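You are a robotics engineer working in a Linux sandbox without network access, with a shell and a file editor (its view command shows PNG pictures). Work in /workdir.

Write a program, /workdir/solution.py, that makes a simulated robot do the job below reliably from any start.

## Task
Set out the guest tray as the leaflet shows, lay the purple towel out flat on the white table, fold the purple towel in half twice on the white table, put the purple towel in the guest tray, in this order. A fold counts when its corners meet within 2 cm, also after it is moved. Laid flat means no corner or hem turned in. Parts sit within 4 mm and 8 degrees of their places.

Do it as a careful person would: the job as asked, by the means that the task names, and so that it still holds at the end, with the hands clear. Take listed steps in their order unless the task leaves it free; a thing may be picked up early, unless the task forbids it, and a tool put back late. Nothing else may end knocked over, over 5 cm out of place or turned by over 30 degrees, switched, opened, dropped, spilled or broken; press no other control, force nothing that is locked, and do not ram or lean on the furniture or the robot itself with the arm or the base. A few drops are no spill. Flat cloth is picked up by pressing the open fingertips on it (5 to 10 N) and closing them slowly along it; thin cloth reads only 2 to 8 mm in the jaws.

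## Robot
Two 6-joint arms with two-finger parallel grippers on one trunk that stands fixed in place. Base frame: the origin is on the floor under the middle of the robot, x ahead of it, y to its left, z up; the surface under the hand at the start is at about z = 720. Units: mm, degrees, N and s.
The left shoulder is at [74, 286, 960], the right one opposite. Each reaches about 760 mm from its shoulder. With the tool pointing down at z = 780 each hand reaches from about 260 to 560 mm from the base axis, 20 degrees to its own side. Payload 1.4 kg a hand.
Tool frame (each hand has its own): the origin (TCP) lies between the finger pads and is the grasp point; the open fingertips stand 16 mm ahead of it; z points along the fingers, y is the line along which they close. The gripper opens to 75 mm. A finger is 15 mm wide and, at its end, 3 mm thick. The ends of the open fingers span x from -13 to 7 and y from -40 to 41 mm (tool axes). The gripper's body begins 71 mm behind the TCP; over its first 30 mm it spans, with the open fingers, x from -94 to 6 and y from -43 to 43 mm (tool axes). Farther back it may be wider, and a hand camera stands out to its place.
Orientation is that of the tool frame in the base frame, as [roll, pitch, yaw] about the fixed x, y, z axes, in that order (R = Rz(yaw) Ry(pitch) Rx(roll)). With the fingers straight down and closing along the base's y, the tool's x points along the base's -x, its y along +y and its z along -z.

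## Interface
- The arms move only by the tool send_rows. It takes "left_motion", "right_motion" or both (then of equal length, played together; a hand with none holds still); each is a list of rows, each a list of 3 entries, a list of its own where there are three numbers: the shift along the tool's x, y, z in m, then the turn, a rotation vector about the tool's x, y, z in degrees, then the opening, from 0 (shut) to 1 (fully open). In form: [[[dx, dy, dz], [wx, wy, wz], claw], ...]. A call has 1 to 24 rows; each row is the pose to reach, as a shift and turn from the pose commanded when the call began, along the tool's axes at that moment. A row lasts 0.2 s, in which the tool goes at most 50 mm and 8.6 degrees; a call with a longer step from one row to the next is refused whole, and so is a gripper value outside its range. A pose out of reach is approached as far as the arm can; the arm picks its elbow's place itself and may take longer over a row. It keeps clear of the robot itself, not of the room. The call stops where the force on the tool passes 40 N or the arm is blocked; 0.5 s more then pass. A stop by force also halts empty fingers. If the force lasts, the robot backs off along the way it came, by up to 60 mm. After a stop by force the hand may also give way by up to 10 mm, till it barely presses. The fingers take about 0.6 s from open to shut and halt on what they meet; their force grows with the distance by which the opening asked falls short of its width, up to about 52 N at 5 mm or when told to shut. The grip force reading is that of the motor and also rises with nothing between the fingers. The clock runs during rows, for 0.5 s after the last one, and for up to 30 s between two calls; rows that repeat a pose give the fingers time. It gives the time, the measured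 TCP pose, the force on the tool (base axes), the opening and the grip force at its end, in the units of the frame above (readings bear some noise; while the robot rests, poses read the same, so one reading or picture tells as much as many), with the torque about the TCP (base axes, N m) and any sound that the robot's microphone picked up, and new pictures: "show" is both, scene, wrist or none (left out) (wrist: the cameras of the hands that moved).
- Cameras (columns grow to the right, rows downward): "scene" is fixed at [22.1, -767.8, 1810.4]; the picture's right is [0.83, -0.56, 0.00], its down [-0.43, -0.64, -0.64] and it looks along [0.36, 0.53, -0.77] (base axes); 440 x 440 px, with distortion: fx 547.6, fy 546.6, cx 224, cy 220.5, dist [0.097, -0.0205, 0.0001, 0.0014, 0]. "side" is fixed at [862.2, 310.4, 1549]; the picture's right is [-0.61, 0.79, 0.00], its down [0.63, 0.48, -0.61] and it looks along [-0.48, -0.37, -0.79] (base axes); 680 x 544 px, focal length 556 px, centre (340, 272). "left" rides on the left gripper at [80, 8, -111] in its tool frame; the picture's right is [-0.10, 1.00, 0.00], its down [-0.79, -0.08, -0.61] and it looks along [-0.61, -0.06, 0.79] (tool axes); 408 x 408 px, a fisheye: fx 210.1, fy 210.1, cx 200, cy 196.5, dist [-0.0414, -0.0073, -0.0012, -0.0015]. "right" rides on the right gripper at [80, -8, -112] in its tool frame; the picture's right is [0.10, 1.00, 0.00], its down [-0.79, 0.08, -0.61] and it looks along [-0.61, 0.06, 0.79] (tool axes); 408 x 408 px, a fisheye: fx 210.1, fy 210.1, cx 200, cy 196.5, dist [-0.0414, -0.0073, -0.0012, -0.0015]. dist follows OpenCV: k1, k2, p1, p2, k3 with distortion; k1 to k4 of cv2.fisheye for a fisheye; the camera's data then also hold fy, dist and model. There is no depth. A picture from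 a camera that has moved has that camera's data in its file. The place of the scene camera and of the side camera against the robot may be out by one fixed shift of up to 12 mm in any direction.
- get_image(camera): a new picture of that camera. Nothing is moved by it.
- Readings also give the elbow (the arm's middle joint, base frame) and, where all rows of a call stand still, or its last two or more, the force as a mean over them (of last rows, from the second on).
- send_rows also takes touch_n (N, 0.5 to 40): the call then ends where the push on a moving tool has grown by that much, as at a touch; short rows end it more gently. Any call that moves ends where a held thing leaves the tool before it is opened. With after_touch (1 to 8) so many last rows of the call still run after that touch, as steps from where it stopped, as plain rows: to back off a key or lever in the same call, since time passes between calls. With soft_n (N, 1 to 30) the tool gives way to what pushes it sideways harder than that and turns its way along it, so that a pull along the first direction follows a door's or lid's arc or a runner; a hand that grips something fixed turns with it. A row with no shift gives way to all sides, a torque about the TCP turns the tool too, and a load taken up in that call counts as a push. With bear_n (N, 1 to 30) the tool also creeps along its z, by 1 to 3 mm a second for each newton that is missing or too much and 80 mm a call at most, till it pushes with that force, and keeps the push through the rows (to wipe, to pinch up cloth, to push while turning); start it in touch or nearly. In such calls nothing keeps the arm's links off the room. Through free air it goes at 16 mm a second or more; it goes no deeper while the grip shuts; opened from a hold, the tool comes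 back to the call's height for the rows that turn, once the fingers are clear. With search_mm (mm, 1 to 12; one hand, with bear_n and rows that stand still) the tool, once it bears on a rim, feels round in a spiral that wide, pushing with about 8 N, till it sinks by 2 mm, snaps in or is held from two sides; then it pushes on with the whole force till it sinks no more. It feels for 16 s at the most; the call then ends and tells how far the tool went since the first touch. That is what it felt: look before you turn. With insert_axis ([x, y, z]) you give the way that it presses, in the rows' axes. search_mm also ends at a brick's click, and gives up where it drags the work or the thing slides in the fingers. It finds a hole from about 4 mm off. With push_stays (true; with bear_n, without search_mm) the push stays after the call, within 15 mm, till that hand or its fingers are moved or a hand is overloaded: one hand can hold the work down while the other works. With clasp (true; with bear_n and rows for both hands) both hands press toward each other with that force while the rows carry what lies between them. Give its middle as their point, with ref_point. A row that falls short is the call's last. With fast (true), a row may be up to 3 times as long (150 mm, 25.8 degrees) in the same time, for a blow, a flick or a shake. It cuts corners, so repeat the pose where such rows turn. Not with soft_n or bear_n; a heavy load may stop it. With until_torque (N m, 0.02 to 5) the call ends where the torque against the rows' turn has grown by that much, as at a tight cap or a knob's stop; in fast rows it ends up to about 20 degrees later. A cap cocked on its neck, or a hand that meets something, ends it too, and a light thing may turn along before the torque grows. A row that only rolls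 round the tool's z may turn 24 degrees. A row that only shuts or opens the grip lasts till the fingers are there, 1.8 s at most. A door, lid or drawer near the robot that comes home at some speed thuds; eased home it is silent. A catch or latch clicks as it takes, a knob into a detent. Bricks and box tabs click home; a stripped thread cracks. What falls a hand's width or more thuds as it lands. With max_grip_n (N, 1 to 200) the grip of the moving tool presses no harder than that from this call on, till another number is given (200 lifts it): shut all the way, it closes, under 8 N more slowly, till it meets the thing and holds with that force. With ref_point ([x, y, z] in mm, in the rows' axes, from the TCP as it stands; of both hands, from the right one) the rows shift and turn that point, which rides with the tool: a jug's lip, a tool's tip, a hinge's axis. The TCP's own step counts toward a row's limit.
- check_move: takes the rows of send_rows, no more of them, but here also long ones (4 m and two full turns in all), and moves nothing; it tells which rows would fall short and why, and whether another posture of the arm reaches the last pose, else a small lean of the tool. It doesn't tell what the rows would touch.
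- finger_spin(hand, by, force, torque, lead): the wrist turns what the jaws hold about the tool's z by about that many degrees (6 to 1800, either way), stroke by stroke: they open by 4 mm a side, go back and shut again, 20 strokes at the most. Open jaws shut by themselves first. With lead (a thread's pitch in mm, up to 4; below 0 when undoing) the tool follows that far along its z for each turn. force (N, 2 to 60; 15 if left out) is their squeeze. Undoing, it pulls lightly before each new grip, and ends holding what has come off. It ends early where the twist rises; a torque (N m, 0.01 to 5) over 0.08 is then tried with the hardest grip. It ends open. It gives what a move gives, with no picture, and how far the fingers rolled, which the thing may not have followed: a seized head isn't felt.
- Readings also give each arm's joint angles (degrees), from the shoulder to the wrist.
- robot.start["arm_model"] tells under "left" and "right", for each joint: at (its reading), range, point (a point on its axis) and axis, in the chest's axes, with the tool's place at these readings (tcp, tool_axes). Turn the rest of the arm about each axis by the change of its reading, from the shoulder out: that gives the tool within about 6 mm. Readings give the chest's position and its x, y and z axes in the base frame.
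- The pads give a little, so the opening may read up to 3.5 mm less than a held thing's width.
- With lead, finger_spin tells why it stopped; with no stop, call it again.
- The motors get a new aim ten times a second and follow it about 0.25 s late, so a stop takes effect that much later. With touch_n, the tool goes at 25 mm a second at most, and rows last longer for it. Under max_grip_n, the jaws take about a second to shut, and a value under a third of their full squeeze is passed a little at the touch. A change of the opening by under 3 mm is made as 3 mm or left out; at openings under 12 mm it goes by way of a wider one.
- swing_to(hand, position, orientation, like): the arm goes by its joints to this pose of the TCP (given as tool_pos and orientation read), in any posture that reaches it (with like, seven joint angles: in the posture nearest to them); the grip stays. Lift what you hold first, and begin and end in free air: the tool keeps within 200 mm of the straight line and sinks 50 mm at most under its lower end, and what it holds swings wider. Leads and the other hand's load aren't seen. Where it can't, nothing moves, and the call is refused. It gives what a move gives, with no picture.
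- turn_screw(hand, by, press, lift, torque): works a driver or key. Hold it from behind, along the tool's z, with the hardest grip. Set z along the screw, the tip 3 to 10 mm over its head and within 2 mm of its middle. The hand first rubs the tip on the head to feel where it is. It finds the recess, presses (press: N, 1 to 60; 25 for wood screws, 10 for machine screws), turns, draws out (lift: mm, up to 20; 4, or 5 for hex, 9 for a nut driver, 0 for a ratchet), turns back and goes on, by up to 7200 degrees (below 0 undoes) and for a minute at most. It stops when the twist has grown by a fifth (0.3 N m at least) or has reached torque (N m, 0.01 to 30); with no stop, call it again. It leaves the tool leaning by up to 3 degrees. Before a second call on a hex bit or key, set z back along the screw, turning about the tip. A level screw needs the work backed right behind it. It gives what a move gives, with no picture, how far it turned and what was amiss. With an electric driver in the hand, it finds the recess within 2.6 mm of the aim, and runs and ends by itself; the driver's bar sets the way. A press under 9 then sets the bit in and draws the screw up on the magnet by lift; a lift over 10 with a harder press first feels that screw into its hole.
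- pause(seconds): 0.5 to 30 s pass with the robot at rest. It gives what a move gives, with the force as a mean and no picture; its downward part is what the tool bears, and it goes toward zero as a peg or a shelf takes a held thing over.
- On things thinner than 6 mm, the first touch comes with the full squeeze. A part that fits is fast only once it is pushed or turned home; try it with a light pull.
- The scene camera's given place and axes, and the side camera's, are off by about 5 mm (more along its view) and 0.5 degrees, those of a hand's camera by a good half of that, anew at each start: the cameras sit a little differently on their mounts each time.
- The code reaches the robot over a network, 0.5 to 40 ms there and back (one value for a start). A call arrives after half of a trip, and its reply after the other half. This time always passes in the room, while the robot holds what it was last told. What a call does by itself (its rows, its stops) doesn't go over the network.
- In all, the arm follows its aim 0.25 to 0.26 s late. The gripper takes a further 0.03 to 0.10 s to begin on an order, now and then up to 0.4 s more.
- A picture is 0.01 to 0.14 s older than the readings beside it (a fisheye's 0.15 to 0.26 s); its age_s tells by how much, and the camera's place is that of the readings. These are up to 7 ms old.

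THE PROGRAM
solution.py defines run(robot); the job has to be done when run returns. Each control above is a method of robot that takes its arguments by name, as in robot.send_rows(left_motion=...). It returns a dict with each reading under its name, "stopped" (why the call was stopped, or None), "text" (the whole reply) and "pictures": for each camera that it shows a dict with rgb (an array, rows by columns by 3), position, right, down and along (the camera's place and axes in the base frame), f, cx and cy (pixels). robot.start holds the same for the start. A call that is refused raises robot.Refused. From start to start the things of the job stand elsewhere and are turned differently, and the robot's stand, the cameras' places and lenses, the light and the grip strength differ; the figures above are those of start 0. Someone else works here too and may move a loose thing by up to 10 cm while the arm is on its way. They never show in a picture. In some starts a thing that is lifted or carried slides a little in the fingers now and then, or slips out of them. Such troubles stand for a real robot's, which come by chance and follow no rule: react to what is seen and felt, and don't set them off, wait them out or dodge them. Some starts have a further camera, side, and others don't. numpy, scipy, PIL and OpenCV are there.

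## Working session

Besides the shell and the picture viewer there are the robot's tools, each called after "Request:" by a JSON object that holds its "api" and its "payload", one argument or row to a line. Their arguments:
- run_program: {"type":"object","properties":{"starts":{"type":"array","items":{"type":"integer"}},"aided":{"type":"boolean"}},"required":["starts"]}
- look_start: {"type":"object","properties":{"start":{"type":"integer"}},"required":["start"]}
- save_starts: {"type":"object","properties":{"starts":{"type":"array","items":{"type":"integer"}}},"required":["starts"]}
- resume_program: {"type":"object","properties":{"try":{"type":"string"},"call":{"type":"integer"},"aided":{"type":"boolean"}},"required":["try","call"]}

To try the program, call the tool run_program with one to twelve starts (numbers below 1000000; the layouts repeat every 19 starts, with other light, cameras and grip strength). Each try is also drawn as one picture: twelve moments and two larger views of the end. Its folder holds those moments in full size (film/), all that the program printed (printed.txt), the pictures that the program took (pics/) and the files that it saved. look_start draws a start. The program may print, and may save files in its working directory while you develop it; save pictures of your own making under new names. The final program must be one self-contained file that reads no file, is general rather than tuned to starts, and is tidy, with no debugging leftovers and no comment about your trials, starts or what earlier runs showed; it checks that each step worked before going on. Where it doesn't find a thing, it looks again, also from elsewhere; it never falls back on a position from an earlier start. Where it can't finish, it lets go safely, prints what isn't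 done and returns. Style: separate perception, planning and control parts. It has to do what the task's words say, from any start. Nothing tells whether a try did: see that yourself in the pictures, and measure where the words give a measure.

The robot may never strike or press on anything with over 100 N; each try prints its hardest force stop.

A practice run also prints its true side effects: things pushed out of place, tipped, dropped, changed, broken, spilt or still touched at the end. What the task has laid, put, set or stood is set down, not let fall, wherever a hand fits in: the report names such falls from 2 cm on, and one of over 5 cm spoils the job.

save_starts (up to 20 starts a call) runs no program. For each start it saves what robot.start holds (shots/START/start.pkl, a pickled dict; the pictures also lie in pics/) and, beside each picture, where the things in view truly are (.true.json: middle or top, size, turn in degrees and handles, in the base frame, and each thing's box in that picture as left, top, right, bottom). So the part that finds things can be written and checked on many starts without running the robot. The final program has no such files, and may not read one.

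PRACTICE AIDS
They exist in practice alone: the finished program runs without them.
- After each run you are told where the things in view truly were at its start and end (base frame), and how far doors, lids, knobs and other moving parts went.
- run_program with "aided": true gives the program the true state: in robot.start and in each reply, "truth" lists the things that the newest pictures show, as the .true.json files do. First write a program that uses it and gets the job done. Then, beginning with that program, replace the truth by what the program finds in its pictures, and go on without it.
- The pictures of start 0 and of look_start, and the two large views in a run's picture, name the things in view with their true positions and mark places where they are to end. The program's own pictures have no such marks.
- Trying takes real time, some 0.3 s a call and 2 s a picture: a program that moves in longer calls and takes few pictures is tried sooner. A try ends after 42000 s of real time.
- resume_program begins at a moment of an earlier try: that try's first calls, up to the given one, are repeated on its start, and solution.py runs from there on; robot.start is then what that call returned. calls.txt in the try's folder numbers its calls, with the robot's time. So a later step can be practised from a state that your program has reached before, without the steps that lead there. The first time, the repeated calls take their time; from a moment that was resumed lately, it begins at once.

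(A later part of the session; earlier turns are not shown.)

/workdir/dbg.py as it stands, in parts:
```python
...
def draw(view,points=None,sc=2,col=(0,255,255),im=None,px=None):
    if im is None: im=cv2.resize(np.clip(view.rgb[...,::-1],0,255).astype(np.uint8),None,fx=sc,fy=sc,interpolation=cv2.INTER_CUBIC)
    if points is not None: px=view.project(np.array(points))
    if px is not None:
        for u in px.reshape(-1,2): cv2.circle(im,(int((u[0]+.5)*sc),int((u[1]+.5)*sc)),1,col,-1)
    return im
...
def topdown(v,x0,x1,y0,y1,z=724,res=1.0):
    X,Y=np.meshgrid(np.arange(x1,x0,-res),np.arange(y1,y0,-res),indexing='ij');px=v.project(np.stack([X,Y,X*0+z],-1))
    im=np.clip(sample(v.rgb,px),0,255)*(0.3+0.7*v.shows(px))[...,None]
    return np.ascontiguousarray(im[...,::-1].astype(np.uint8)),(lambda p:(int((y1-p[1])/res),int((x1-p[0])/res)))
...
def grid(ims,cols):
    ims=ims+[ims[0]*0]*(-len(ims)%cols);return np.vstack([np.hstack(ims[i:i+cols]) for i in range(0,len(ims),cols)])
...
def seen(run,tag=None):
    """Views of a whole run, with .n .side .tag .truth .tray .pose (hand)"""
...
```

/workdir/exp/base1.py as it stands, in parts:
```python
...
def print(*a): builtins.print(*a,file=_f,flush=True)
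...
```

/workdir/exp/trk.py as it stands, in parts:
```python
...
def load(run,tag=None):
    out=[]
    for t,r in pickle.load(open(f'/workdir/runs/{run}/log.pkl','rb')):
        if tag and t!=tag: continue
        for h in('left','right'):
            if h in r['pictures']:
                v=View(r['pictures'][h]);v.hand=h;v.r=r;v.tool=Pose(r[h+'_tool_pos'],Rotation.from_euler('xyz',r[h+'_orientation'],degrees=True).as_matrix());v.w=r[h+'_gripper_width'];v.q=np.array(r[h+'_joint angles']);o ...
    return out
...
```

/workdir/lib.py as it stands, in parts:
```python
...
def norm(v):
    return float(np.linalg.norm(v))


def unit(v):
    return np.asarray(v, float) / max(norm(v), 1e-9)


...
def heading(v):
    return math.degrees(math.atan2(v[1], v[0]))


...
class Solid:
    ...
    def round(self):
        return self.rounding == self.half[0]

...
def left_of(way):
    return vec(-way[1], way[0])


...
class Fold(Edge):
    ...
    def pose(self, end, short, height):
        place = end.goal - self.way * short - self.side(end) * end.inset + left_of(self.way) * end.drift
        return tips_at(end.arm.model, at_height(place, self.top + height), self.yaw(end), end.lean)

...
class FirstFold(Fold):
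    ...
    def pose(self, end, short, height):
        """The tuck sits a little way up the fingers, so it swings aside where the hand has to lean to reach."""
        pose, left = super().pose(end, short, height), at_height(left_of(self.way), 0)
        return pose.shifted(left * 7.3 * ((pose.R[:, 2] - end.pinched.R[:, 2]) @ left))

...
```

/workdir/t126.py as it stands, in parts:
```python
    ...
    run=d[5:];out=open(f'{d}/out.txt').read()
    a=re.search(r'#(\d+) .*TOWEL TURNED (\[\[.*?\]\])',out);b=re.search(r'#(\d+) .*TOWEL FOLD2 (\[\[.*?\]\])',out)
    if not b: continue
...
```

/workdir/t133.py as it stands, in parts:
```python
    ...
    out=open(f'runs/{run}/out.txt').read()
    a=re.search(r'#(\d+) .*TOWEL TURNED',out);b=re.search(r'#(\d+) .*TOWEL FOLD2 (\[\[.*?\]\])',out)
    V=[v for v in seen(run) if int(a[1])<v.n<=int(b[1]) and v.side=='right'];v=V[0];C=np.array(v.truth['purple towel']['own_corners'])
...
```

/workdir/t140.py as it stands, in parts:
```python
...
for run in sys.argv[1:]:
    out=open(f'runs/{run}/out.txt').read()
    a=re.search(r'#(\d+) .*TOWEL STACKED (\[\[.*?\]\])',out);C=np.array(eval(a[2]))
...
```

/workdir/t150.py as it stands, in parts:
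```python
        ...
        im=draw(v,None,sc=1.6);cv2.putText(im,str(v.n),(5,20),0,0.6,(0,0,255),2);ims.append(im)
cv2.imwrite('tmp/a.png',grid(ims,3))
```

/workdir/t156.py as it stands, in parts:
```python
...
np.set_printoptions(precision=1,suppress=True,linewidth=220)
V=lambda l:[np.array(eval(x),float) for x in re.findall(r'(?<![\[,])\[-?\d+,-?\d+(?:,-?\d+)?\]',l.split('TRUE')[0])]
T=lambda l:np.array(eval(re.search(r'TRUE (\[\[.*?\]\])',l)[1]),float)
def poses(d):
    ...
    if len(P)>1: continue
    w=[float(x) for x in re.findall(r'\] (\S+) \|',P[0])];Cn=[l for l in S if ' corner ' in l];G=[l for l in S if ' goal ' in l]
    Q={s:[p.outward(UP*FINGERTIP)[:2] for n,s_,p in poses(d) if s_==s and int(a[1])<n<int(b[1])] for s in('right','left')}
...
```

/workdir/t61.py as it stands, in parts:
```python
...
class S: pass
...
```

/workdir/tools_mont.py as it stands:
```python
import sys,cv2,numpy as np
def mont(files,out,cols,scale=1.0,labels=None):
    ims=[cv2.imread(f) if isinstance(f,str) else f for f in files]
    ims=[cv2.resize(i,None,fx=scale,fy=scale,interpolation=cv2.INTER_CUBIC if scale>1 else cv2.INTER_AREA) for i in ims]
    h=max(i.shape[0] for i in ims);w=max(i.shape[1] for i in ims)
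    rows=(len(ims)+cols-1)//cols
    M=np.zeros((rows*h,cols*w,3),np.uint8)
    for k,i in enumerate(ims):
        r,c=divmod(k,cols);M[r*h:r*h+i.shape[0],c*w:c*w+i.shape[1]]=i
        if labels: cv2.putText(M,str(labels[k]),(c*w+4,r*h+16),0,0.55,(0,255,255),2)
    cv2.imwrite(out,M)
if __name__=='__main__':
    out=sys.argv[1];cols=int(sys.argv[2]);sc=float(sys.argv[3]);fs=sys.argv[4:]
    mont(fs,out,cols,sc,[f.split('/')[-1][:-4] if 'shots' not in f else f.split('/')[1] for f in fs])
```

```bash
cd /workdir; cat > t157.py <<'E'
from dbg import *
import sys,re,glob
ims=[]
for run in sys.argv[1:]:
    out=open(f'runs/{run}/out.txt').read()
    b=re.search(r'#(\d+) .*TOWEL TURNED (\[\[.*?\]\])',out);F=np.array(eval(b[2]),float);n=int(b[1])
    A=seen(run);VL=[v for v in A if v.n<=n and v.side=='left'][-2:];VR=[v for v in A if v.n>n and v.side=='right'][:3]
    c=F[0];row=[]
    for v in sorted(VL,key=lambda v:v.pose.p[0]):
        im,px=topdown(v,c[0]-30,c[0]+310,c[1]-30,c[1]+130,z=732,res=0.8)
        for q in F: cv2.circle(im,px(q),2,(0,255,255),-1)
        row.append(im)
    r=cv2.resize(draw(VR[0],F,sc=1.5)[40:465,60:560],(500,425));row.append(r)
    im=np.hstack(row);cv2.putText(im,f'{run[-3:]} a {F[2,0]-F[1,0]} b {F[3,0]-F[0,0]}',(5,20),0,0.6,(0,0,255),2);ims.append(im)
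cv2.imwrite('tmp/a.png',grid(ims,2))
E
python t157.py 053_start234 053_start231 053_start236 053_start232 051_start195 051_start192
```

```text
(no output)
```

View /workdir/tmp/a.png

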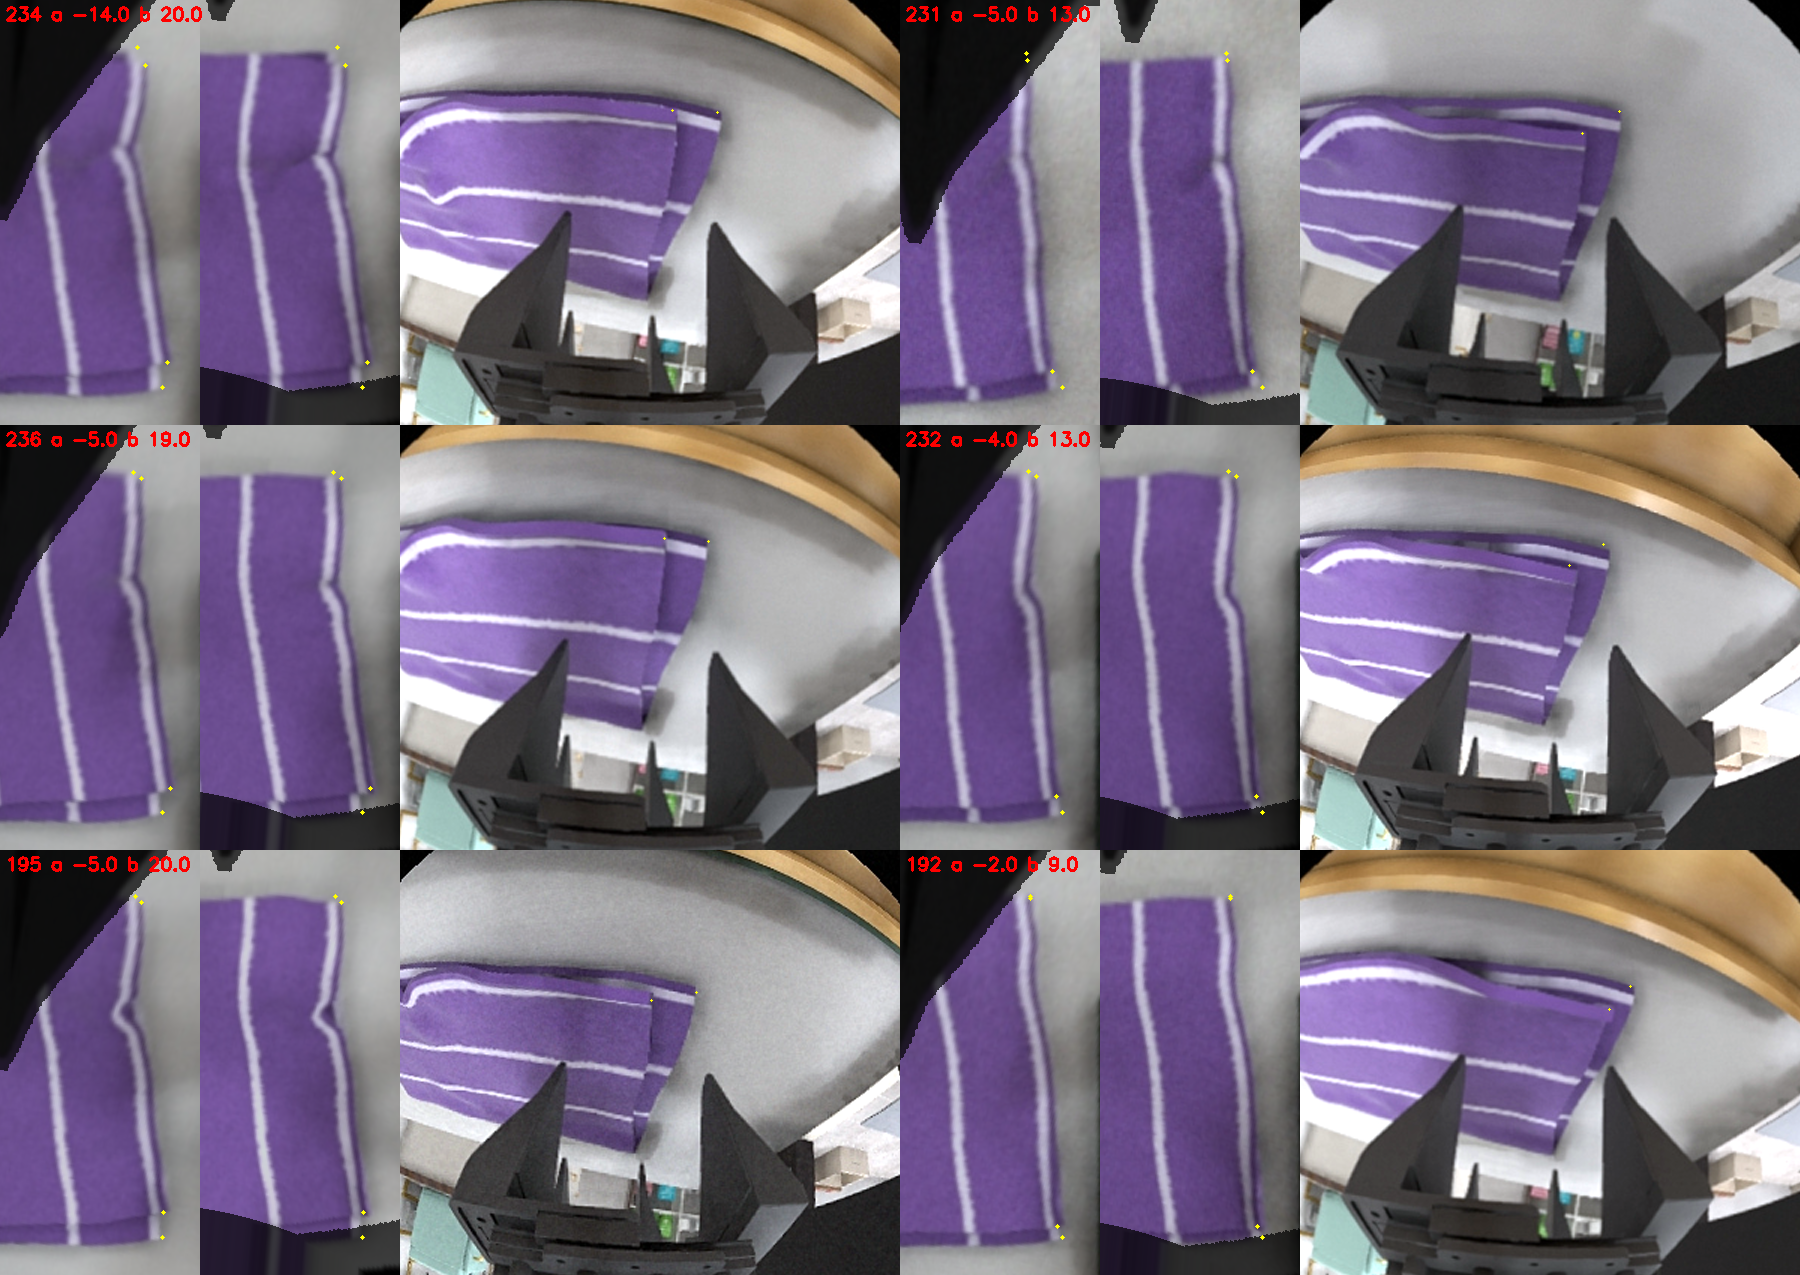

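```bash
cd /workdir; cat > t158.py <<'E'
import sys,re,glob,numpy as np,pickle
np.set_printoptions(precision=2,suppress=True,linewidth=220)
rows=[]
for run in sys.argv[1:]:
  for fn in sorted(glob.glob(f'runs/{run}_start*/out.txt')):
    o=open(fn).read();S={m[1]:np.array(eval(m[2]),float) for m in re.finditer(r'TOWEL (\w+) (\[\[.*?\]\])',o)}
    if 'FOLD2' not in S: continue
    k=int(fn.split('start')[1][:-8]);C=S['TURNED'];v=(C[1]-C[0])[:2];v/=np.linalg.norm(v)
    if run=='050' and k%3: continue
    r=dict(id=f'{run}_start{k}',run=run,a=(C[2]-C[1])[:2]@v,b=(C[3]-C[0])[:2]@v)
    D=S['FOLD2']-S['FOLD2'][1];r['F']=np.c_[-D[:,1],D[:,0]]
    r['E']=(S['END']-S['END'][1])[:,:2] if 'END' in S else None
    r['far']='R' if float(re.search(r'variant (\S+)',o)[1])<25 else 'L'
    rows.append(r)
pickle.dump(rows,open('tmp/f2.pkl','wb'))
def reg(name,y,X,groups):
    G=np.array([[g==h for h in sorted(set(groups))] for g in groups],float)
    c0=np.linalg.lstsq(G,y,rcond=None)[0];c=np.linalg.lstsq(np.c_[X,G],y,rcond=None)[0]
    print(name,len(y),'sd',(y-G@c0).std().round(1),'->',(y-np.c_[X,G]@c).std().round(1),'coef',c[:X.shape[1]],'means',c0)
for st in 'F','E':
    R=[r for r in rows if r[st] is not None];X=np.array([[r['a'],r['b']] for r in R]);V=np.array([r[st][:,1] for r in R]);g=[r['run']+(r['far'] if st=='E' else '') for r in R]
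    for name,y in(('c2',V[:,2]),('c3',V[:,3]),('c0',V[:,0]),('c0-c3',V[:,0]-V[:,3]),('c0-c2',V[:,0]-V[:,2]),('e',(V[:,0]+V[:,3]-V[:,2])/2)):
        reg(st+' '+name,y,X,g)
    reg(st+' e|K',y,X[:,1:]-X[:,:1],g);reg(st+' e|b',y,X[:,1:],g)
E
python t158.py 050 051 052 053
```

```text
F c2 39 sd 4.1 -> 1.2 coef [0.92 0.03] means [-2.75  0.42 -0.58 -3.09]
F c3 39 sd 4.7 -> 3.7 coef [0.69 0.  ] means [-2.75  1.67 -0.67 -3.45]
F c0 39 sd 7.5 -> 5.9 coef [0.52 1.53] means [-12.75  -7.25  -6.17  -7.73]
F c0-c3 39 sd 6.9 -> 4.1 coef [-0.17  1.53] means [-10.    -8.92  -5.5   -4.27]
F c0-c2 39 sd 8.7 -> 6.2 coef [-0.4  1.5] means [-10.    -7.67  -5.58  -4.64]
F e 39 sd 5.2 -> 4.7 coef [0.15 0.75] means [-6.38 -3.   -3.13 -4.05]
F e|K 39 sd 5.2 -> 5.0 coef [0.23] means [-6.38 -3.   -3.13 -4.05]
F e|b 39 sd 5.2 -> 4.7 coef [0.66] means [-6.38 -3.   -3.13 -4.05]
E c2 35 sd 4.8 -> 3.2 coef [0.95 0.14] means [ 3.33  7.    0.5   4.3  -4.    3.11]
E c3 35 sd 5.6 -> 5.2 coef [0.57 0.15] means [ 7.83  9.    2.5   7.7  -1.5   2.89]
E c0 35 sd 7.8 -> 5.6 coef [0.42 1.99] means [-0.83  7.67 -4.5   7.8   1.    3.  ]
E c0-c3 35 sd 6.9 -> 3.4 coef [-0.16  1.84] means [-8.67 -1.33 -7.    0.1   2.5   0.11]
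E c0-c2 35 sd 8.4 -> 4.4 coef [-0.53  1.85] means [-4.17  0.67 -5.    3.5   5.   -0.11]
E e 35 sd 5.3 -> 4.3 coef [0.02 1.  ] means [ 1.83  4.83 -1.25  5.6   1.75  1.39]
E e|K 35 sd 5.3 -> 4.7 coef [0.4] means [ 1.83  4.83 -1.25  5.6   1.75  1.39]
E e|b 35 sd 5.3 -> 4.3 coef [0.98] means [ 1.83  4.83 -1.25  5.6   1.75  1.39]
```

```bash
cd /workdir; cat > t159.py <<'E'
import sys,re,glob,pickle,numpy as np,itertools
from lib import *
np.set_printoptions(precision=2,suppress=True,linewidth=220)
V=lambda l:[np.array(eval(x),float) for x in re.findall(r'(?<![\[,])\[-?\d+,-?\d+(?:,-?\d+)?\]',l.split('TRUE')[0])]
T=lambda l:np.array(eval(re.search(r'TRUE (\[\[.*?\]\])',l)[1]),float)
rows=pickle.load(open('tmp/f2.pkl','rb'));R=[]
for r in rows:
    out=open(f'runs/{r["id"]}/out.txt').read()
    a=re.search(r'#(\d+) .*TOWEL TURNED (\[\[.*?\]\])',out);b=re.search(r'#(\d+) .*TOWEL FOLD2 (\[\[.*?\]\])',out)
    C=np.array(eval(a[2]),float);F=np.array(eval(b[2]),float);S=out[a.start():b.start()].split('\n');way=unit((C[1]-C[0])[:2]);left=left_of(way)
    P=[l for l in S if ' pinched ' in l]
    if len(P)>1: continue
    w=[float(x) for x in re.findall(r'\] (\S+) \|',P[0])];Cn=[l for l in S if ' corner ' in l];G=[l for l in S if ' goal ' in l];low=V([l for l in S if ' low ' in l][0])
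    pr=V([l for l in S if ' pressed ' in l][-1]);p=V(P[0]);cor=V(Cn[-2])[-1];t=T(G[-1])
    d=dict(run=r['run'],c0=r['F'][0,1],c3=r['F'][3,1],c2=r['F'][2,1],a=r['a'],b=r['b'],w=w[0],spot=(p[0][:2]-cor)@way,stand=(pr[0][:2]-cor)@way,ins=(p[0][:2]-cor)@left,F=p[1][2],z=p[0][2],
       cerr=(cor-C[0,:2])@way,gerr=(V(G[-2])[-1]-t[1,:2])@way,g0err=(V(G[0])[-1]-T(G[1])[1,:2])@way,lowx=low[0][0],lowz=low[0][2],lowy=low[0][1],head=heading(way),u30=(C[3]-C[0])[:2]@left,
       glen=(V(G[-2])[-1]-V(G[0])[-1])@way, x=C[0,0],y=C[0,1],wid=norm(C[1]-C[0]))
    R.append(d)
K=[k for k in R[0] if k!='run'];M=np.array([[r[k] for k in K] for r in R])
print({k:f'{m:.1f}±{s:.1f}' for k,m,s in zip(K,M.mean(0),M.std(0))})
for run in set(r['run'] for r in R):
    i=[r['run']==run for r in R];M[i]-=M[i].mean(0)
Cc=np.corrcoef(M.T)
for t in 'c0','c3': print(t,{k:round(float(c),2) for k,c in zip(K,Cc[K.index(t)])})
for t in 'c0','c3':
  y=M[:,K.index(t)]
  for n in 1,2,3,4:
    res=[]
    for cols in itertools.combinations(K[3:],n):
        X=M[:,[K.index(c) for c in cols]];H=X@np.linalg.pinv(X);e=(y-H@y)/(1-np.diag(H));res.append((e.std().round(2),cols,np.linalg.lstsq(X,y,rcond=None)[0]))
    res.sort(key=lambda r:r[0]);print(t,y.std().round(1),*res[:2])
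E
python t159.py
```

```text
{'c0': '-7.6±7.7', 'c3': '-0.9±5.2', 'c2': '-1.2±4.4', 'a': '-4.9±4.5', 'b': '14.7±3.6', 'w': '7.5±0.4', 'spot': '39.1±1.5', 'stand': '17.3±0.9', 'ins': '40.1±2.5', 'F': '11.5±0.9', 'z': '728.3±1.4', 'cerr': '-0.8±1.4', 'gerr': '0.8±2.8', 'g0err': '0.2±4.0', 'lowx': '0.4±1.0', 'lowz': '1.6±1.4', 'lowy': '2.2±1.6', 'head': '4.7±1.4', 'u30': '-0.2±3.9', 'glen': '-6.8±2.9', 'x': '304.2±9.0', 'y': '53.1±49.9', 'wid': '272.7±1.8'}
c0 {'c0': 1.0, 'c3': 0.44, 'c2': -0.04, 'a': -0.02, 'b': 0.55, 'w': 0.23, 'spot': 0.06, 'stand': -0.06, 'ins': -0.64, 'F': 0.38, 'z': -0.13, 'cerr': 0.24, 'gerr': -0.01, 'g0err': 0.02, 'lowx': -0.09, 'lowz': 0.3, 'lowy': 0.47, 'head': 0.05, 'u30': -0.49, 'glen': 0.01, 'x': -0.09, 'y': -0.07, 'wid': 0.17}
c3 {'c0': 0.44, 'c3': 1.0, 'c2': 0.53, 'a': 0.63, 'b': -0.29, 'w': 0.11, 'spot': -0.06, 'stand': 0.19, 'ins': -0.03, 'F': -0.0, 'z': 0.02, 'cerr': -0.26, 'gerr': 0.47, 'g0err': 0.59, 'lowx': 0.25, 'lowz': 0.3, 'lowy': 0.41, 'head': -0.01, 'u30': -0.01, 'glen': -0.14, 'x': -0.13, 'y': 0.17, 'wid': 0.18}
c0 7.5 (np.float64(5.84), ('ins',), array([-2.2])) (np.float64(6.45), ('b',), array([1.22]))
c0 7.5 (np.float64(4.74), ('ins', 'lowy'), array([-2.17,  2.31])) (np.float64(5.41), ('ins', 'u30'), array([-1.87, -0.65]))
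c0 7.5 (np.float64(4.6), ('ins', 'F', 'lowy'), array([-1.89,  1.77,  2.43])) (np.float64(4.78), ('ins', 'lowy', 'head'), array([-2.05,  2.55,  0.52]))
c0 7.5 (np.float64(4.59), ('stand', 'ins', 'F', 'lowy'), array([ 1.18, -1.84,  2.28,  2.5 ])) (np.float64(4.64), ('ins', 'F', 'lowy', 'head'), array([-1.79,  1.74,  2.64,  0.46]))
c3 4.7 (np.float64(3.79), ('a',), array([0.69])) (np.float64(3.9), ('g0err',), array([0.73]))
c3 4.7 (np.float64(3.5), ('a', 'lowz'), array([0.71, 1.33])) (np.float64(3.69), ('a', 'lowy'), array([0.61, 0.79]))
c3 4.7 (np.float64(3.46), ('a', 'ins', 'lowz'), array([ 0.77, -0.45,  1.33])) (np.float64(3.49), ('a', 'cerr', 'lowz'), array([ 0.67, -0.68,  1.45]))
c3 4.7 (np.float64(3.37), ('a', 'b', 'ins', 'lowz'), array([ 0.67, -0.44, -0.86,  1.44])) (np.float64(3.38), ('z', 'cerr', 'g0err', 'lowy'), array([-1.07, -1.53,  0.63,  1.5 ]))
```

```bash
cd /workdir; python - <<'E'
s=open('t159.py').read()
s=s.replace("glen=","ins0=(pr[0][:2]-cor)@left,creep=(p[0][:2]-pr[0][:2])@left,ti0=(p[0][:2]-C[0,:2])@left,ti3=(p[0][:2]-C[3,:2])@left,insL=-(p[2][:2]-V(Cn[-1])[-1])@left,lowyL=low[1][1],gspan=norm(V(G[-1])[-1]-V(G[-2])[-1]),pspan=norm(p[2][:2]-p[0][:2]),slack=norm(p[2][:2]-p[0][:2])-(norm(V(G[-1])[-1]-V(G[-2])[-1])-63+low[1][1]-low[0][1]),glen=")
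s=s.replace("c2=r['F'][2,1],","d=r['F'][0,1]-r['F'][3,1],").replace("for t in 'c0','c3':","for t in 'c0','d','c3':")
s+='''
print('ins',{k:round(float(c),2) for k,c in zip(K,Cc[K.index('ins')])})
print('lowy',{k:round(float(c),2) for k,c in zip(K,Cc[K.index('lowy')])})
for r in sorted(R,key=lambda r:r['d']): print(r['run'],*[f'{k}={r[k]:.0f}' for k in 'd c0 c3 a b u30 ins0 creep ins ti0 ti3 lowy lowz slack F y'.split()])
'''
open('t160.py','w').write(s)
E
python t160.py
```

```text
{'c0': '-7.6±7.7', 'c3': '-0.9±5.2', 'd': '-6.7±7.2', 'a': '-4.9±4.5', 'b': '14.7±3.6', 'w': '7.5±0.4', 'spot': '39.1±1.5', 'stand': '17.3±0.9', 'ins': '40.1±2.5', 'F': '11.5±0.9', 'z': '728.3±1.4', 'cerr': '-0.8±1.4', 'gerr': '0.8±2.8', 'g0err': '0.2±4.0', 'lowx': '0.4±1.0', 'lowz': '1.6±1.4', 'lowy': '2.2±1.6', 'head': '4.7±1.4', 'u30': '-0.2±3.9', 'ins0': '34.5±1.1', 'creep': '5.6±2.2', 'ti0': '40.4±3.5', 'ti3': '40.6±4.3', 'insL': '30.9±1.8', 'lowyL': '-1.2±0.9', 'gspan': '211.9±2.6', 'pspan': '139.2±5.3', 'slack': '-6.3±3.6', 'glen': '-6.8±2.9', 'x': '304.2±9.0', 'y': '53.1±49.9', 'wid': '272.7±1.8'}
c0 {'c0': 1.0, 'c3': 0.44, 'd': 0.79, 'a': -0.02, 'b': 0.55, 'w': 0.23, 'spot': 0.06, 'stand': -0.06, 'ins': -0.64, 'F': 0.38, 'z': -0.13, 'cerr': 0.24, 'gerr': -0.01, 'g0err': 0.02, 'lowx': -0.09, 'lowz': 0.3, 'lowy': 0.47, 'head': 0.05, 'u30': -0.49, 'ins0': -0.04, 'creep': -0.67, 'ti0': -0.6, 'ti3': 0.06, 'insL': 0.07, 'lowyL': -0.21, 'gspan': -0.0, 'pspan': 0.05, 'slack': 0.35, 'glen': 0.01, 'x': -0.09, 'y': -0.07, 'wid': 0.17}
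d {'c0': 0.79, 'c3': -0.21, 'd': 1.0, 'a': -0.46, 'b': 0.8, 'w': 0.17, 'spot': 0.11, 'stand': -0.2, 'ins': -0.68, 'F': 0.41, 'z': -0.16, 'cerr': 0.44, 'gerr': -0.33, 'g0err': -0.38, 'lowx': -0.27, 'lowz': 0.12, 'lowy': 0.23, 'head': 0.06, 'u30': -0.53, 'ins0': -0.15, 'creep': -0.66, 'ti0': -0.71, 'ti3': 0.01, 'insL': 0.13, 'lowyL': -0.04, 'gspan': -0.05, 'pspan': 0.22, 'slack': 0.45, 'glen': 0.11, 'x': -0.0, 'y': -0.19, 'wid': 0.06}
c3 {'c0': 0.44, 'c3': 1.0, 'd': -0.21, 'a': 0.63, 'b': -0.29, 'w': 0.11, 'spot': -0.06, 'stand': 0.19, 'ins': -0.03, 'F': -0.0, 'z': 0.02, 'cerr': -0.26, 'gerr': 0.47, 'g0err': 0.59, 'lowx': 0.25, 'lowz': 0.3, 'lowy': 0.41, 'head': -0.01, 'u30': -0.01, 'ins0': 0.16, 'creep': -0.1, 'ti0': 0.09, 'ti3': 0.08, 'insL': -0.08, 'lowyL': -0.28, 'gspan': 0.07, 'pspan': -0.24, 'slack': -0.11, 'glen': -0.14, 'x': -0.13, 'y': 0.17, 'wid': 0.18}
c0 7.5 (np.float64(5.67), ('creep',), array([-2.42])) (np.float64(5.84), ('ins',), array([-2.2]))
c0 7.5 (np.float64(4.61), ('lowy', 'creep'), array([ 2.24, -2.36])) (np.float64(4.74), ('ins', 'lowy'), array([-2.17,  2.31]))
c0 7.5 (np.float64(4.57), ('spot', 'lowy', 'creep'), array([ 0.94,  2.33, -2.42])) (np.float64(4.58), ('F', 'lowy', 'creep'), array([ 1.52,  2.35, -2.07]))
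c0 7.5 (np.float64(4.55), ('z', 'lowz', 'lowy', 'creep'), array([-0.93,  1.3 ,  1.85, -2.34])) (np.float64(4.56), ('F', 'lowy', 'creep', 'slack'), array([ 1.64,  2.66, -1.63,  0.47]))
d 6.9 (np.float64(4.24), ('b',), array([1.63])) (np.float64(4.95), ('ti0',), array([-1.76]))
d 6.9 (np.float64(3.74), ('b', 'w'), array([1.74, 5.07])) (np.float64(3.77), ('b', 'ti0'), array([ 1.19, -0.9 ]))
d 6.9 (np.float64(3.36), ('b', 'cerr', 'creep'), array([ 1.09,  1.62, -1.16])) (np.float64(3.43), ('b', 'w', 'cerr'), array([1.62, 4.45, 1.18]))
d 6.9 (np.float64(3.26), ('b', 'w', 'cerr', 'creep'), array([ 1.29,  2.79,  1.41, -0.8 ])) (np.float64(3.28), ('b', 'w', 'cerr', 'glen'), array([ 1.67,  4.86,  1.59, -0.52]))
c3 4.7 (np.float64(3.79), ('a',), array([0.69])) (np.float64(3.9), ('g0err',), array([0.73]))
c3 4.7 (np.float64(3.5), ('a', 'lowz'), array([0.71, 1.33])) (np.float64(3.67), ('a', 'creep'), array([ 0.74, -0.54]))
c3 4.7 (np.float64(3.32), ('a', 'lowz', 'creep'), array([ 0.78,  1.42, -0.62])) (np.float64(3.46), ('a', 'ins', 'lowz'), array([ 0.77, -0.45,  1.33]))
c3 4.7 (np.float64(3.23), ('a', 'b', 'lowz', 'creep'), array([ 0.66, -0.41,  1.56, -0.96])) (np.float64(3.31), ('a', 'cerr', 'lowz', 'creep'), array([ 0.73, -0.67,  1.53, -0.61]))
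ins {'c0': -0.64, 'c3': -0.03, 'd': -0.68, 'a': 0.26, 'b': -0.67, 'w': -0.19, 'spot': -0.05, 'stand': 0.08, 'ins': 1.0, 'F': -0.4, 'z': 0.2, 'cerr': -0.07, 'gerr': 0.21, 'g0err': 0.2, 'lowx': 0.43, 'lowz': -0.02, 'lowy': -0.02, 'head': -0.33, 'u30': 0.29, 'ins0': 0.35, 'creep': 0.91, 'ti0': 0.82, 'ti3': 0.32, 'insL': -0.19, 'lowyL': -0.08, 'gspan': 0.08, 'pspan': -0.42, 'slack': -0.61, 'glen': 0.15, 'x': -0.07, 'y': 0.23, 'wid': -0.03}
lowy {'c0': 0.47, 'c3': 0.41, 'd': 0.23, 'a': 0.3, 'b': 0.1, 'w': 0.03, 'spot': -0.11, 'stand': -0.06, 'ins': -0.02, 'F': -0.1, 'z': 0.15, 'cerr': 0.31, 'gerr': 0.24, 'g0err': 0.24, 'lowx': 0.34, 'lowz': 0.49, 'lowy': 1.0, 'head': -0.48, 'u30': -0.59, 'ins0': 0.05, 'creep': -0.04, 'ti0': -0.07, 'ti3': 0.58, 'insL': -0.13, 'lowyL': -0.63, 'gspan': 0.12, 'pspan': -0.61, 'slack': -0.28, 'glen': 0.09, 'x': -0.44, 'y': 0.28, 'wid': 0.33}
051 d=-20 c0=-17 c3=3 a=-2 b=9 u30=3 ins0=36 creep=5 ins=41 ti0=41 ti3=38 lowy=2 lowz=1 slack=-9 F=12 y=32
051 d=-20 c0=-12 c3=8 a=-1 b=10 u30=1 ins0=35 creep=9 ins=44 ti0=44 ti3=43 lowy=2 lowz=2 slack=-8 F=12 y=130
051 d=-18 c0=-13 c3=5 a=-0 b=14 u30=-0 ins0=34 creep=7 ins=40 ti0=41 ti3=41 lowy=1 lowz=2 slack=-10 F=12 y=143
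052 d=-18 c0=-16 c3=2 a=-1 b=12 u30=4 ins0=33 creep=7 ins=40 ti0=42 ti3=37 lowy=2 lowz=1 slack=-6 F=12 y=19
053 d=-16 c0=-16 c3=0 a=-5 b=13 u30=4 ins0=35 creep=6 ins=41 ti0=45 ti3=41 lowy=1 lowz=1 slack=-10 F=10 y=30
052 d=-15 c0=-7 c3=8 a=1 b=9 u30=5 ins0=33 creep=7 ins=40 ti0=39 ti3=34 lowy=2 lowz=2 slack=-6 F=11 y=84
050 d=-14 c0=-16 c3=-2 a=-3 b=11 u30=4 ins0=36 creep=6 ins=42 ti0=45 ti3=41 lowy=2 lowz=2 slack=-7 F=10 y=33
051 d=-14 c0=-15 c3=-1 a=-2 b=13 u30=-2 ins0=36 creep=6 ins=42 ti0=44 ti3=46 lowy=2 lowz=0 slack=-8 F=12 y=37
051 d=-14 c0=-12 c3=2 a=-2 b=8 u30=1 ins0=34 creep=9 ins=42 ti0=43 ti3=42 lowy=3 lowz=2 slack=-10 F=10 y=159
053 d=-13 c0=-18 c3=-5 a=-5 b=14 u30=7 ins0=33 creep=8 ins=41 ti0=43 ti3=37 lowy=0 lowz=3 slack=-7 F=10 y=11
052 d=-12 c0=-3 c3=9 a=-1 b=11 u30=2 ins0=36 creep=6 ins=42 ti0=42 ti3=40 lowy=4 lowz=2 slack=-6 F=11 y=29
050 d=-11 c0=-22 c3=-11 a=-16 b=11 u30=4 ins0=38 creep=7 ins=45 ti0=47 ti3=43 lowy=0 lowz=2 slack=-11 F=12 y=6
050 d=-11 c0=-12 c3=-1 a=-4 b=11 u30=-1 ins0=35 creep=10 ins=46 ti0=48 ti3=49 lowy=5 lowz=3 slack=-13 F=11 y=153
051 d=-11 c0=-6 c3=5 a=-4 b=11 u30=-1 ins0=34 creep=8 ins=42 ti0=44 ti3=46 lowy=3 lowz=3 slack=-11 F=10 y=89
052 d=-10 c0=-8 c3=2 a=2 b=11 u30=3 ins0=35 creep=8 ins=43 ti0=42 ti3=39 lowy=1 lowz=1 slack=-5 F=11 y=32
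051 d=-8 c0=-16 c3=-8 a=-5 b=15 u30=3 ins0=34 creep=6 ins=39 ti0=42 ti3=39 lowy=0 lowz=0 slack=-6 F=11 y=12
053 d=-8 c0=-13 c3=-5 a=-1 b=12 u30=1 ins0=35 creep=7 ins=43 ti0=43 ti3=42 lowy=3 lowz=2 slack=-11 F=12 y=6
053 d=-8 c0=-11 c3=-3 a=-3 b=16 u30=-1 ins0=35 creep=4 ins=39 ti0=37 ti3=38 lowy=4 lowz=3 slack=-6 F=11 y=-4
051 d=-7 c0=-7 c3=0 a=-2 b=13 u30=-1 ins0=34 creep=4 ins=39 ti0=38 ti3=38 lowy=2 lowz=-1 slack=-5 F=11 y=134
053 d=-7 c0=-11 c3=-4 a=-4 b=16 u30=-5 ins0=35 creep=5 ins=40 ti0=43 ti3=48 lowy=3 lowz=2 slack=-6 F=11 y=97
052 d=-6 c0=-14 c3=-8 a=-3 b=11 u30=-2 ins0=36 creep=8 ins=44 ti0=42 ti3=44 lowy=3 lowz=1 slack=-10 F=11 y=148
050 d=-4 c0=-1 c3=3 a=-2 b=16 u30=-8 ins0=36 creep=5 ins=41 ti0=46 ti3=54 lowy=7 lowz=4 slack=-10 F=11 y=97
052 d=-4 c0=-16 c3=-12 a=-14 b=18 u30=2 ins0=32 creep=8 ins=40 ti0=38 ti3=35 lowy=1 lowz=1 slack=1 F=12 y=1
052 d=-3 c0=-11 c3=-8 a=-5 b=22 u30=2 ins0=34 creep=7 ins=41 ti0=42 ti3=40 lowy=2 lowz=1 slack=-4 F=11 y=41
053 d=-3 c0=-13 c3=-10 a=-14 b=17 u30=-2 ins0=34 creep=7 ins=41 ti0=40 ti3=42 lowy=1 lowz=0 slack=-5 F=11 y=4
053 d=-3 c0=-10 c3=-7 a=-13 b=16 u30=-4 ins0=35 creep=4 ins=39 ti0=37 ti3=41 lowy=2 lowz=2 slack=-6 F=12 y=144
053 d=-2 c0=-5 c3=-3 a=-6 b=16 u30=4 ins0=35 creep=3 ins=37 ti0=38 ti3=34 lowy=0 lowz=1 slack=-1 F=13 y=10
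052 d=-1 c0=-1 c3=0 a=-5 b=18 u30=3 ins0=33 creep=2 ins=35 ti0=36 ti3=33 lowy=1 lowz=1 slack=-1 F=12 y=35
052 d=-1 c0=3 c3=4 a=-1 b=15 u30=2 ins0=36 creep=2 ins=38 ti0=38 ti3=35 lowy=1 lowz=-2 slack=1 F=12 y=29
051 d=0 c0=-2 c3=-2 a=-8 b=19 u30=-1 ins0=33 creep=3 ins=36 ti0=38 ti3=39 lowy=1 lowz=2 slack=-2 F=12 y=92
051 d=0 c0=3 c3=3 a=-6 b=14 u30=2 ins0=34 creep=3 ins=37 ti0=38 ti3=37 lowy=1 lowz=2 slack=0 F=12 y=23
052 d=0 c0=0 c3=0 a=-9 b=20 u30=-5 ins0=33 creep=5 ins=38 ti0=35 ti3=40 lowy=1 lowz=2 slack=-6 F=13 y=12
052 d=1 c0=0 c3=-1 a=-3 b=18 u30=-12 ins0=34 creep=4 ins=37 ti0=33 ti3=44 lowy=3 lowz=-1 slack=-10 F=12 y=29
051 d=2 c0=2 c3=0 a=-4 b=19 u30=2 ins0=33 creep=5 ins=39 ti0=39 ti3=36 lowy=3 lowz=2 slack=-3 F=12 y=9
053 d=2 c0=5 c3=3 a=-1 b=18 u30=-2 ins0=35 creep=4 ins=38 ti0=39 ti3=41 lowy=3 lowz=1 slack=-6 F=14 y=42
051 d=3 c0=8 c3=5 a=-5 b=20 u30=-3 ins0=35 creep=5 ins=40 ti0=38 ti3=40 lowy=4 lowz=4 slack=-7 F=12 y=18
052 d=3 c0=-1 c3=-4 a=-12 b=19 u30=-4 ins0=34 creep=3 ins=37 ti0=35 ti3=39 lowy=1 lowz=1 slack=-4 F=13 y=32
053 d=4 c0=1 c3=-3 a=-5 b=18 u30=-8 ins0=34 creep=3 ins=37 ti0=37 ti3=44 lowy=5 lowz=3 slack=-10 F=12 y=35
053 d=7 c0=6 c3=-1 a=-14 b=20 u30=-5 ins0=35 creep=2 ins=36 ti0=36 ti3=42 lowy=5 lowz=5 slack=-1 F=11 y=38
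```

```bash
cd /workdir; python - <<'E'
s=open('t160.py').read()
s=s[:s.index("K=[k for k in R[0]")].replace("    R.append(d)","    d['r']=r;R.append(d)")
s+='''
R=[d for d in R if d['r']['E'] is not None]
M=np.array([np.r_[d['r']['F'][[2,3,0]].ravel(),d['r']['E'][[2,3,0]].ravel(),d['creep'],d['lowy'],d['b']] for d in R])
g=np.array([d['run']+d['r']['far'] for d in R]);run=np.array([d['run'] for d in R]);Z=M.copy()
for h in set(run): Z[run==h]-=Z[run==h].mean(0)
for h in set(g):
    if (g==h).sum()>2: Z[g==h,6:12]-=Z[g==h,6:12].mean(0)
mu=M[run=='053'].mean(0);print('mean',mu);print('sd',Z.std(0))
rng=np.random.default_rng(0);N=60000
X=rng.multivariate_normal(np.zeros(15),np.cov(Z.T)*1.1,N)
def gaps(P):
    P=np.concatenate([P.reshape(-1,3,2),np.zeros((len(P),1,2))],1);return np.linalg.norm(P[:,:,None]-P[:,None],axis=-1).max((1,2))
def ev(al,be,ga,carry=0,du=0):
    Y=X+mu;s=al*X[:,12]-be*X[:,13]+ga+(rng.normal(0,1,N) if be else 0)
    for k in 3,5,9,11: Y[:,k]+=s
    Y[:,[7,9,11]]+=carry*np.array([.5,.8,1])
    Y[:,[6,8,10]]+=du
    f,e=gaps(Y[:,:6])>20,gaps(Y[:,6:12])>20
    return np.array([f.mean(),e.mean(),(f|e).mean()])*100
for a in ((0,0,0),(0,0,1),(0,0,2),(1,0,1),(1.5,0,1),(2,0,1),(1.5,1,1),(1.5,1.7,1),(1.5,1.7,2),(1.5,1.7,2,-2),(1.5,0,2,-2),(1.5,0,3,-3),(1.5,1.7,3,-4),(1.5,1.7,2,-2,2)): print(a,ev(*a))
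'''
open('t161.py','w').write(s)
E
python t161.py
```

```text
mean [ 1.82 -3.09  2.82 -3.45  0.82 -7.73 -2.91  1.82  0.73  2.09 -0.91  2.64  4.79  2.45 16.  ]
sd [2.87 4.01 3.37 4.69 3.23 7.48 3.59 5.01 4.72 5.76 4.74 8.19 2.08 1.29 3.52]
(0, 0, 0) [10.02  7.58 14.8 ]
(0, 0, 1) [ 8.54  8.24 14.22]
(0, 0, 2) [ 7.59  9.31 14.34]
(1, 0, 1) [5.74 5.46 9.79]
(1.5, 0, 1) [5.1  4.98 8.82]
(2, 0, 1) [5.08 4.89 8.61]
(1.5, 1, 1) [4.54 4.61 7.94]
(1.5, 1.7, 1) [4.43 4.58 7.81]
(1.5, 1.7, 2) [3.9  5.38 8.11]
(1.5, 1.7, 2, -2) [3.9  4.13 6.8 ]
(1.5, 0, 2, -2) [4.43 4.47 7.59]
(1.5, 0, 3, -3) [4.   4.57 7.28]
(1.5, 1.7, 3, -4) [3.63 3.82 6.22]
(1.5, 1.7, 2, -2, 2) [3.89 3.94 6.64]
```

```bash
cd /workdir; cat >> t161.py <<'E'
print('--- mean b')
C=np.cov(Z.T);sl=C[14]/C[14,14];print('slopes',sl)
X0=X.copy();mu0=mu.copy()
for sdb in 2.3,3.2:
  X=X0-np.outer(X0[:,14]*(1-sdb/X0[:,14].std()),sl)
  for db in 0,-1,-2,-3:
    mu=mu0+sl*db;b=X[:,14]+mu[14]+0.4;f1=(np.hypot(b,rng.normal(1,4,N))>20).mean()*100
    best=min(((ev(1.7,0,ga,-1.5)[2],ga) for ga in (0,1,2,3,4,5)));print(sdb,db,'fold1',round(f1,1),'best',best,'creep mean',mu[12].round(1),ev(1.7,0,best[1],-1.5))
E
python t161.py | tail -10
```

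```text
--- mean b
slopes [ 0.36 -0.57  0.41 -0.49  0.03  1.13  0.27 -0.32  0.46 -0.08 -0.1   1.59 -0.34  0.    1.  ]
2.3 0 fold1 9.4 best (np.float64(3.6966666666666668), 2) creep mean 4.8 [1.84 2.06 3.7 ]
2.3 -1 fold1 4.1 best (np.float64(4.36), 3) creep mean 5.1 [2.48 2.17 4.36]
2.3 -2 fold1 1.6 best (np.float64(5.6883333333333335), 4) creep mean 5.5 [3.55 2.68 5.69]
2.3 -3 fold1 0.6 best (np.float64(8.096666666666668), 4) creep mean 5.8 [5.96 3.17 8.1 ]
3.2 0 fold1 16.6 best (np.float64(5.836666666666666), 2) creep mean 4.8 [3.09 3.39 5.84]
3.2 -1 fold1 10.1 best (np.float64(6.676666666666667), 3) creep mean 5.1 [4.09 3.47 6.68]
3.2 -2 fold1 5.7 best (np.float64(8.386666666666667), 4) creep mean 5.5 [5.7  4.13 8.39]
3.2 -3 fold1 3.1 best (np.float64(11.136666666666667), 4) creep mean 5.8 [ 8.62  4.91 11.14]
```

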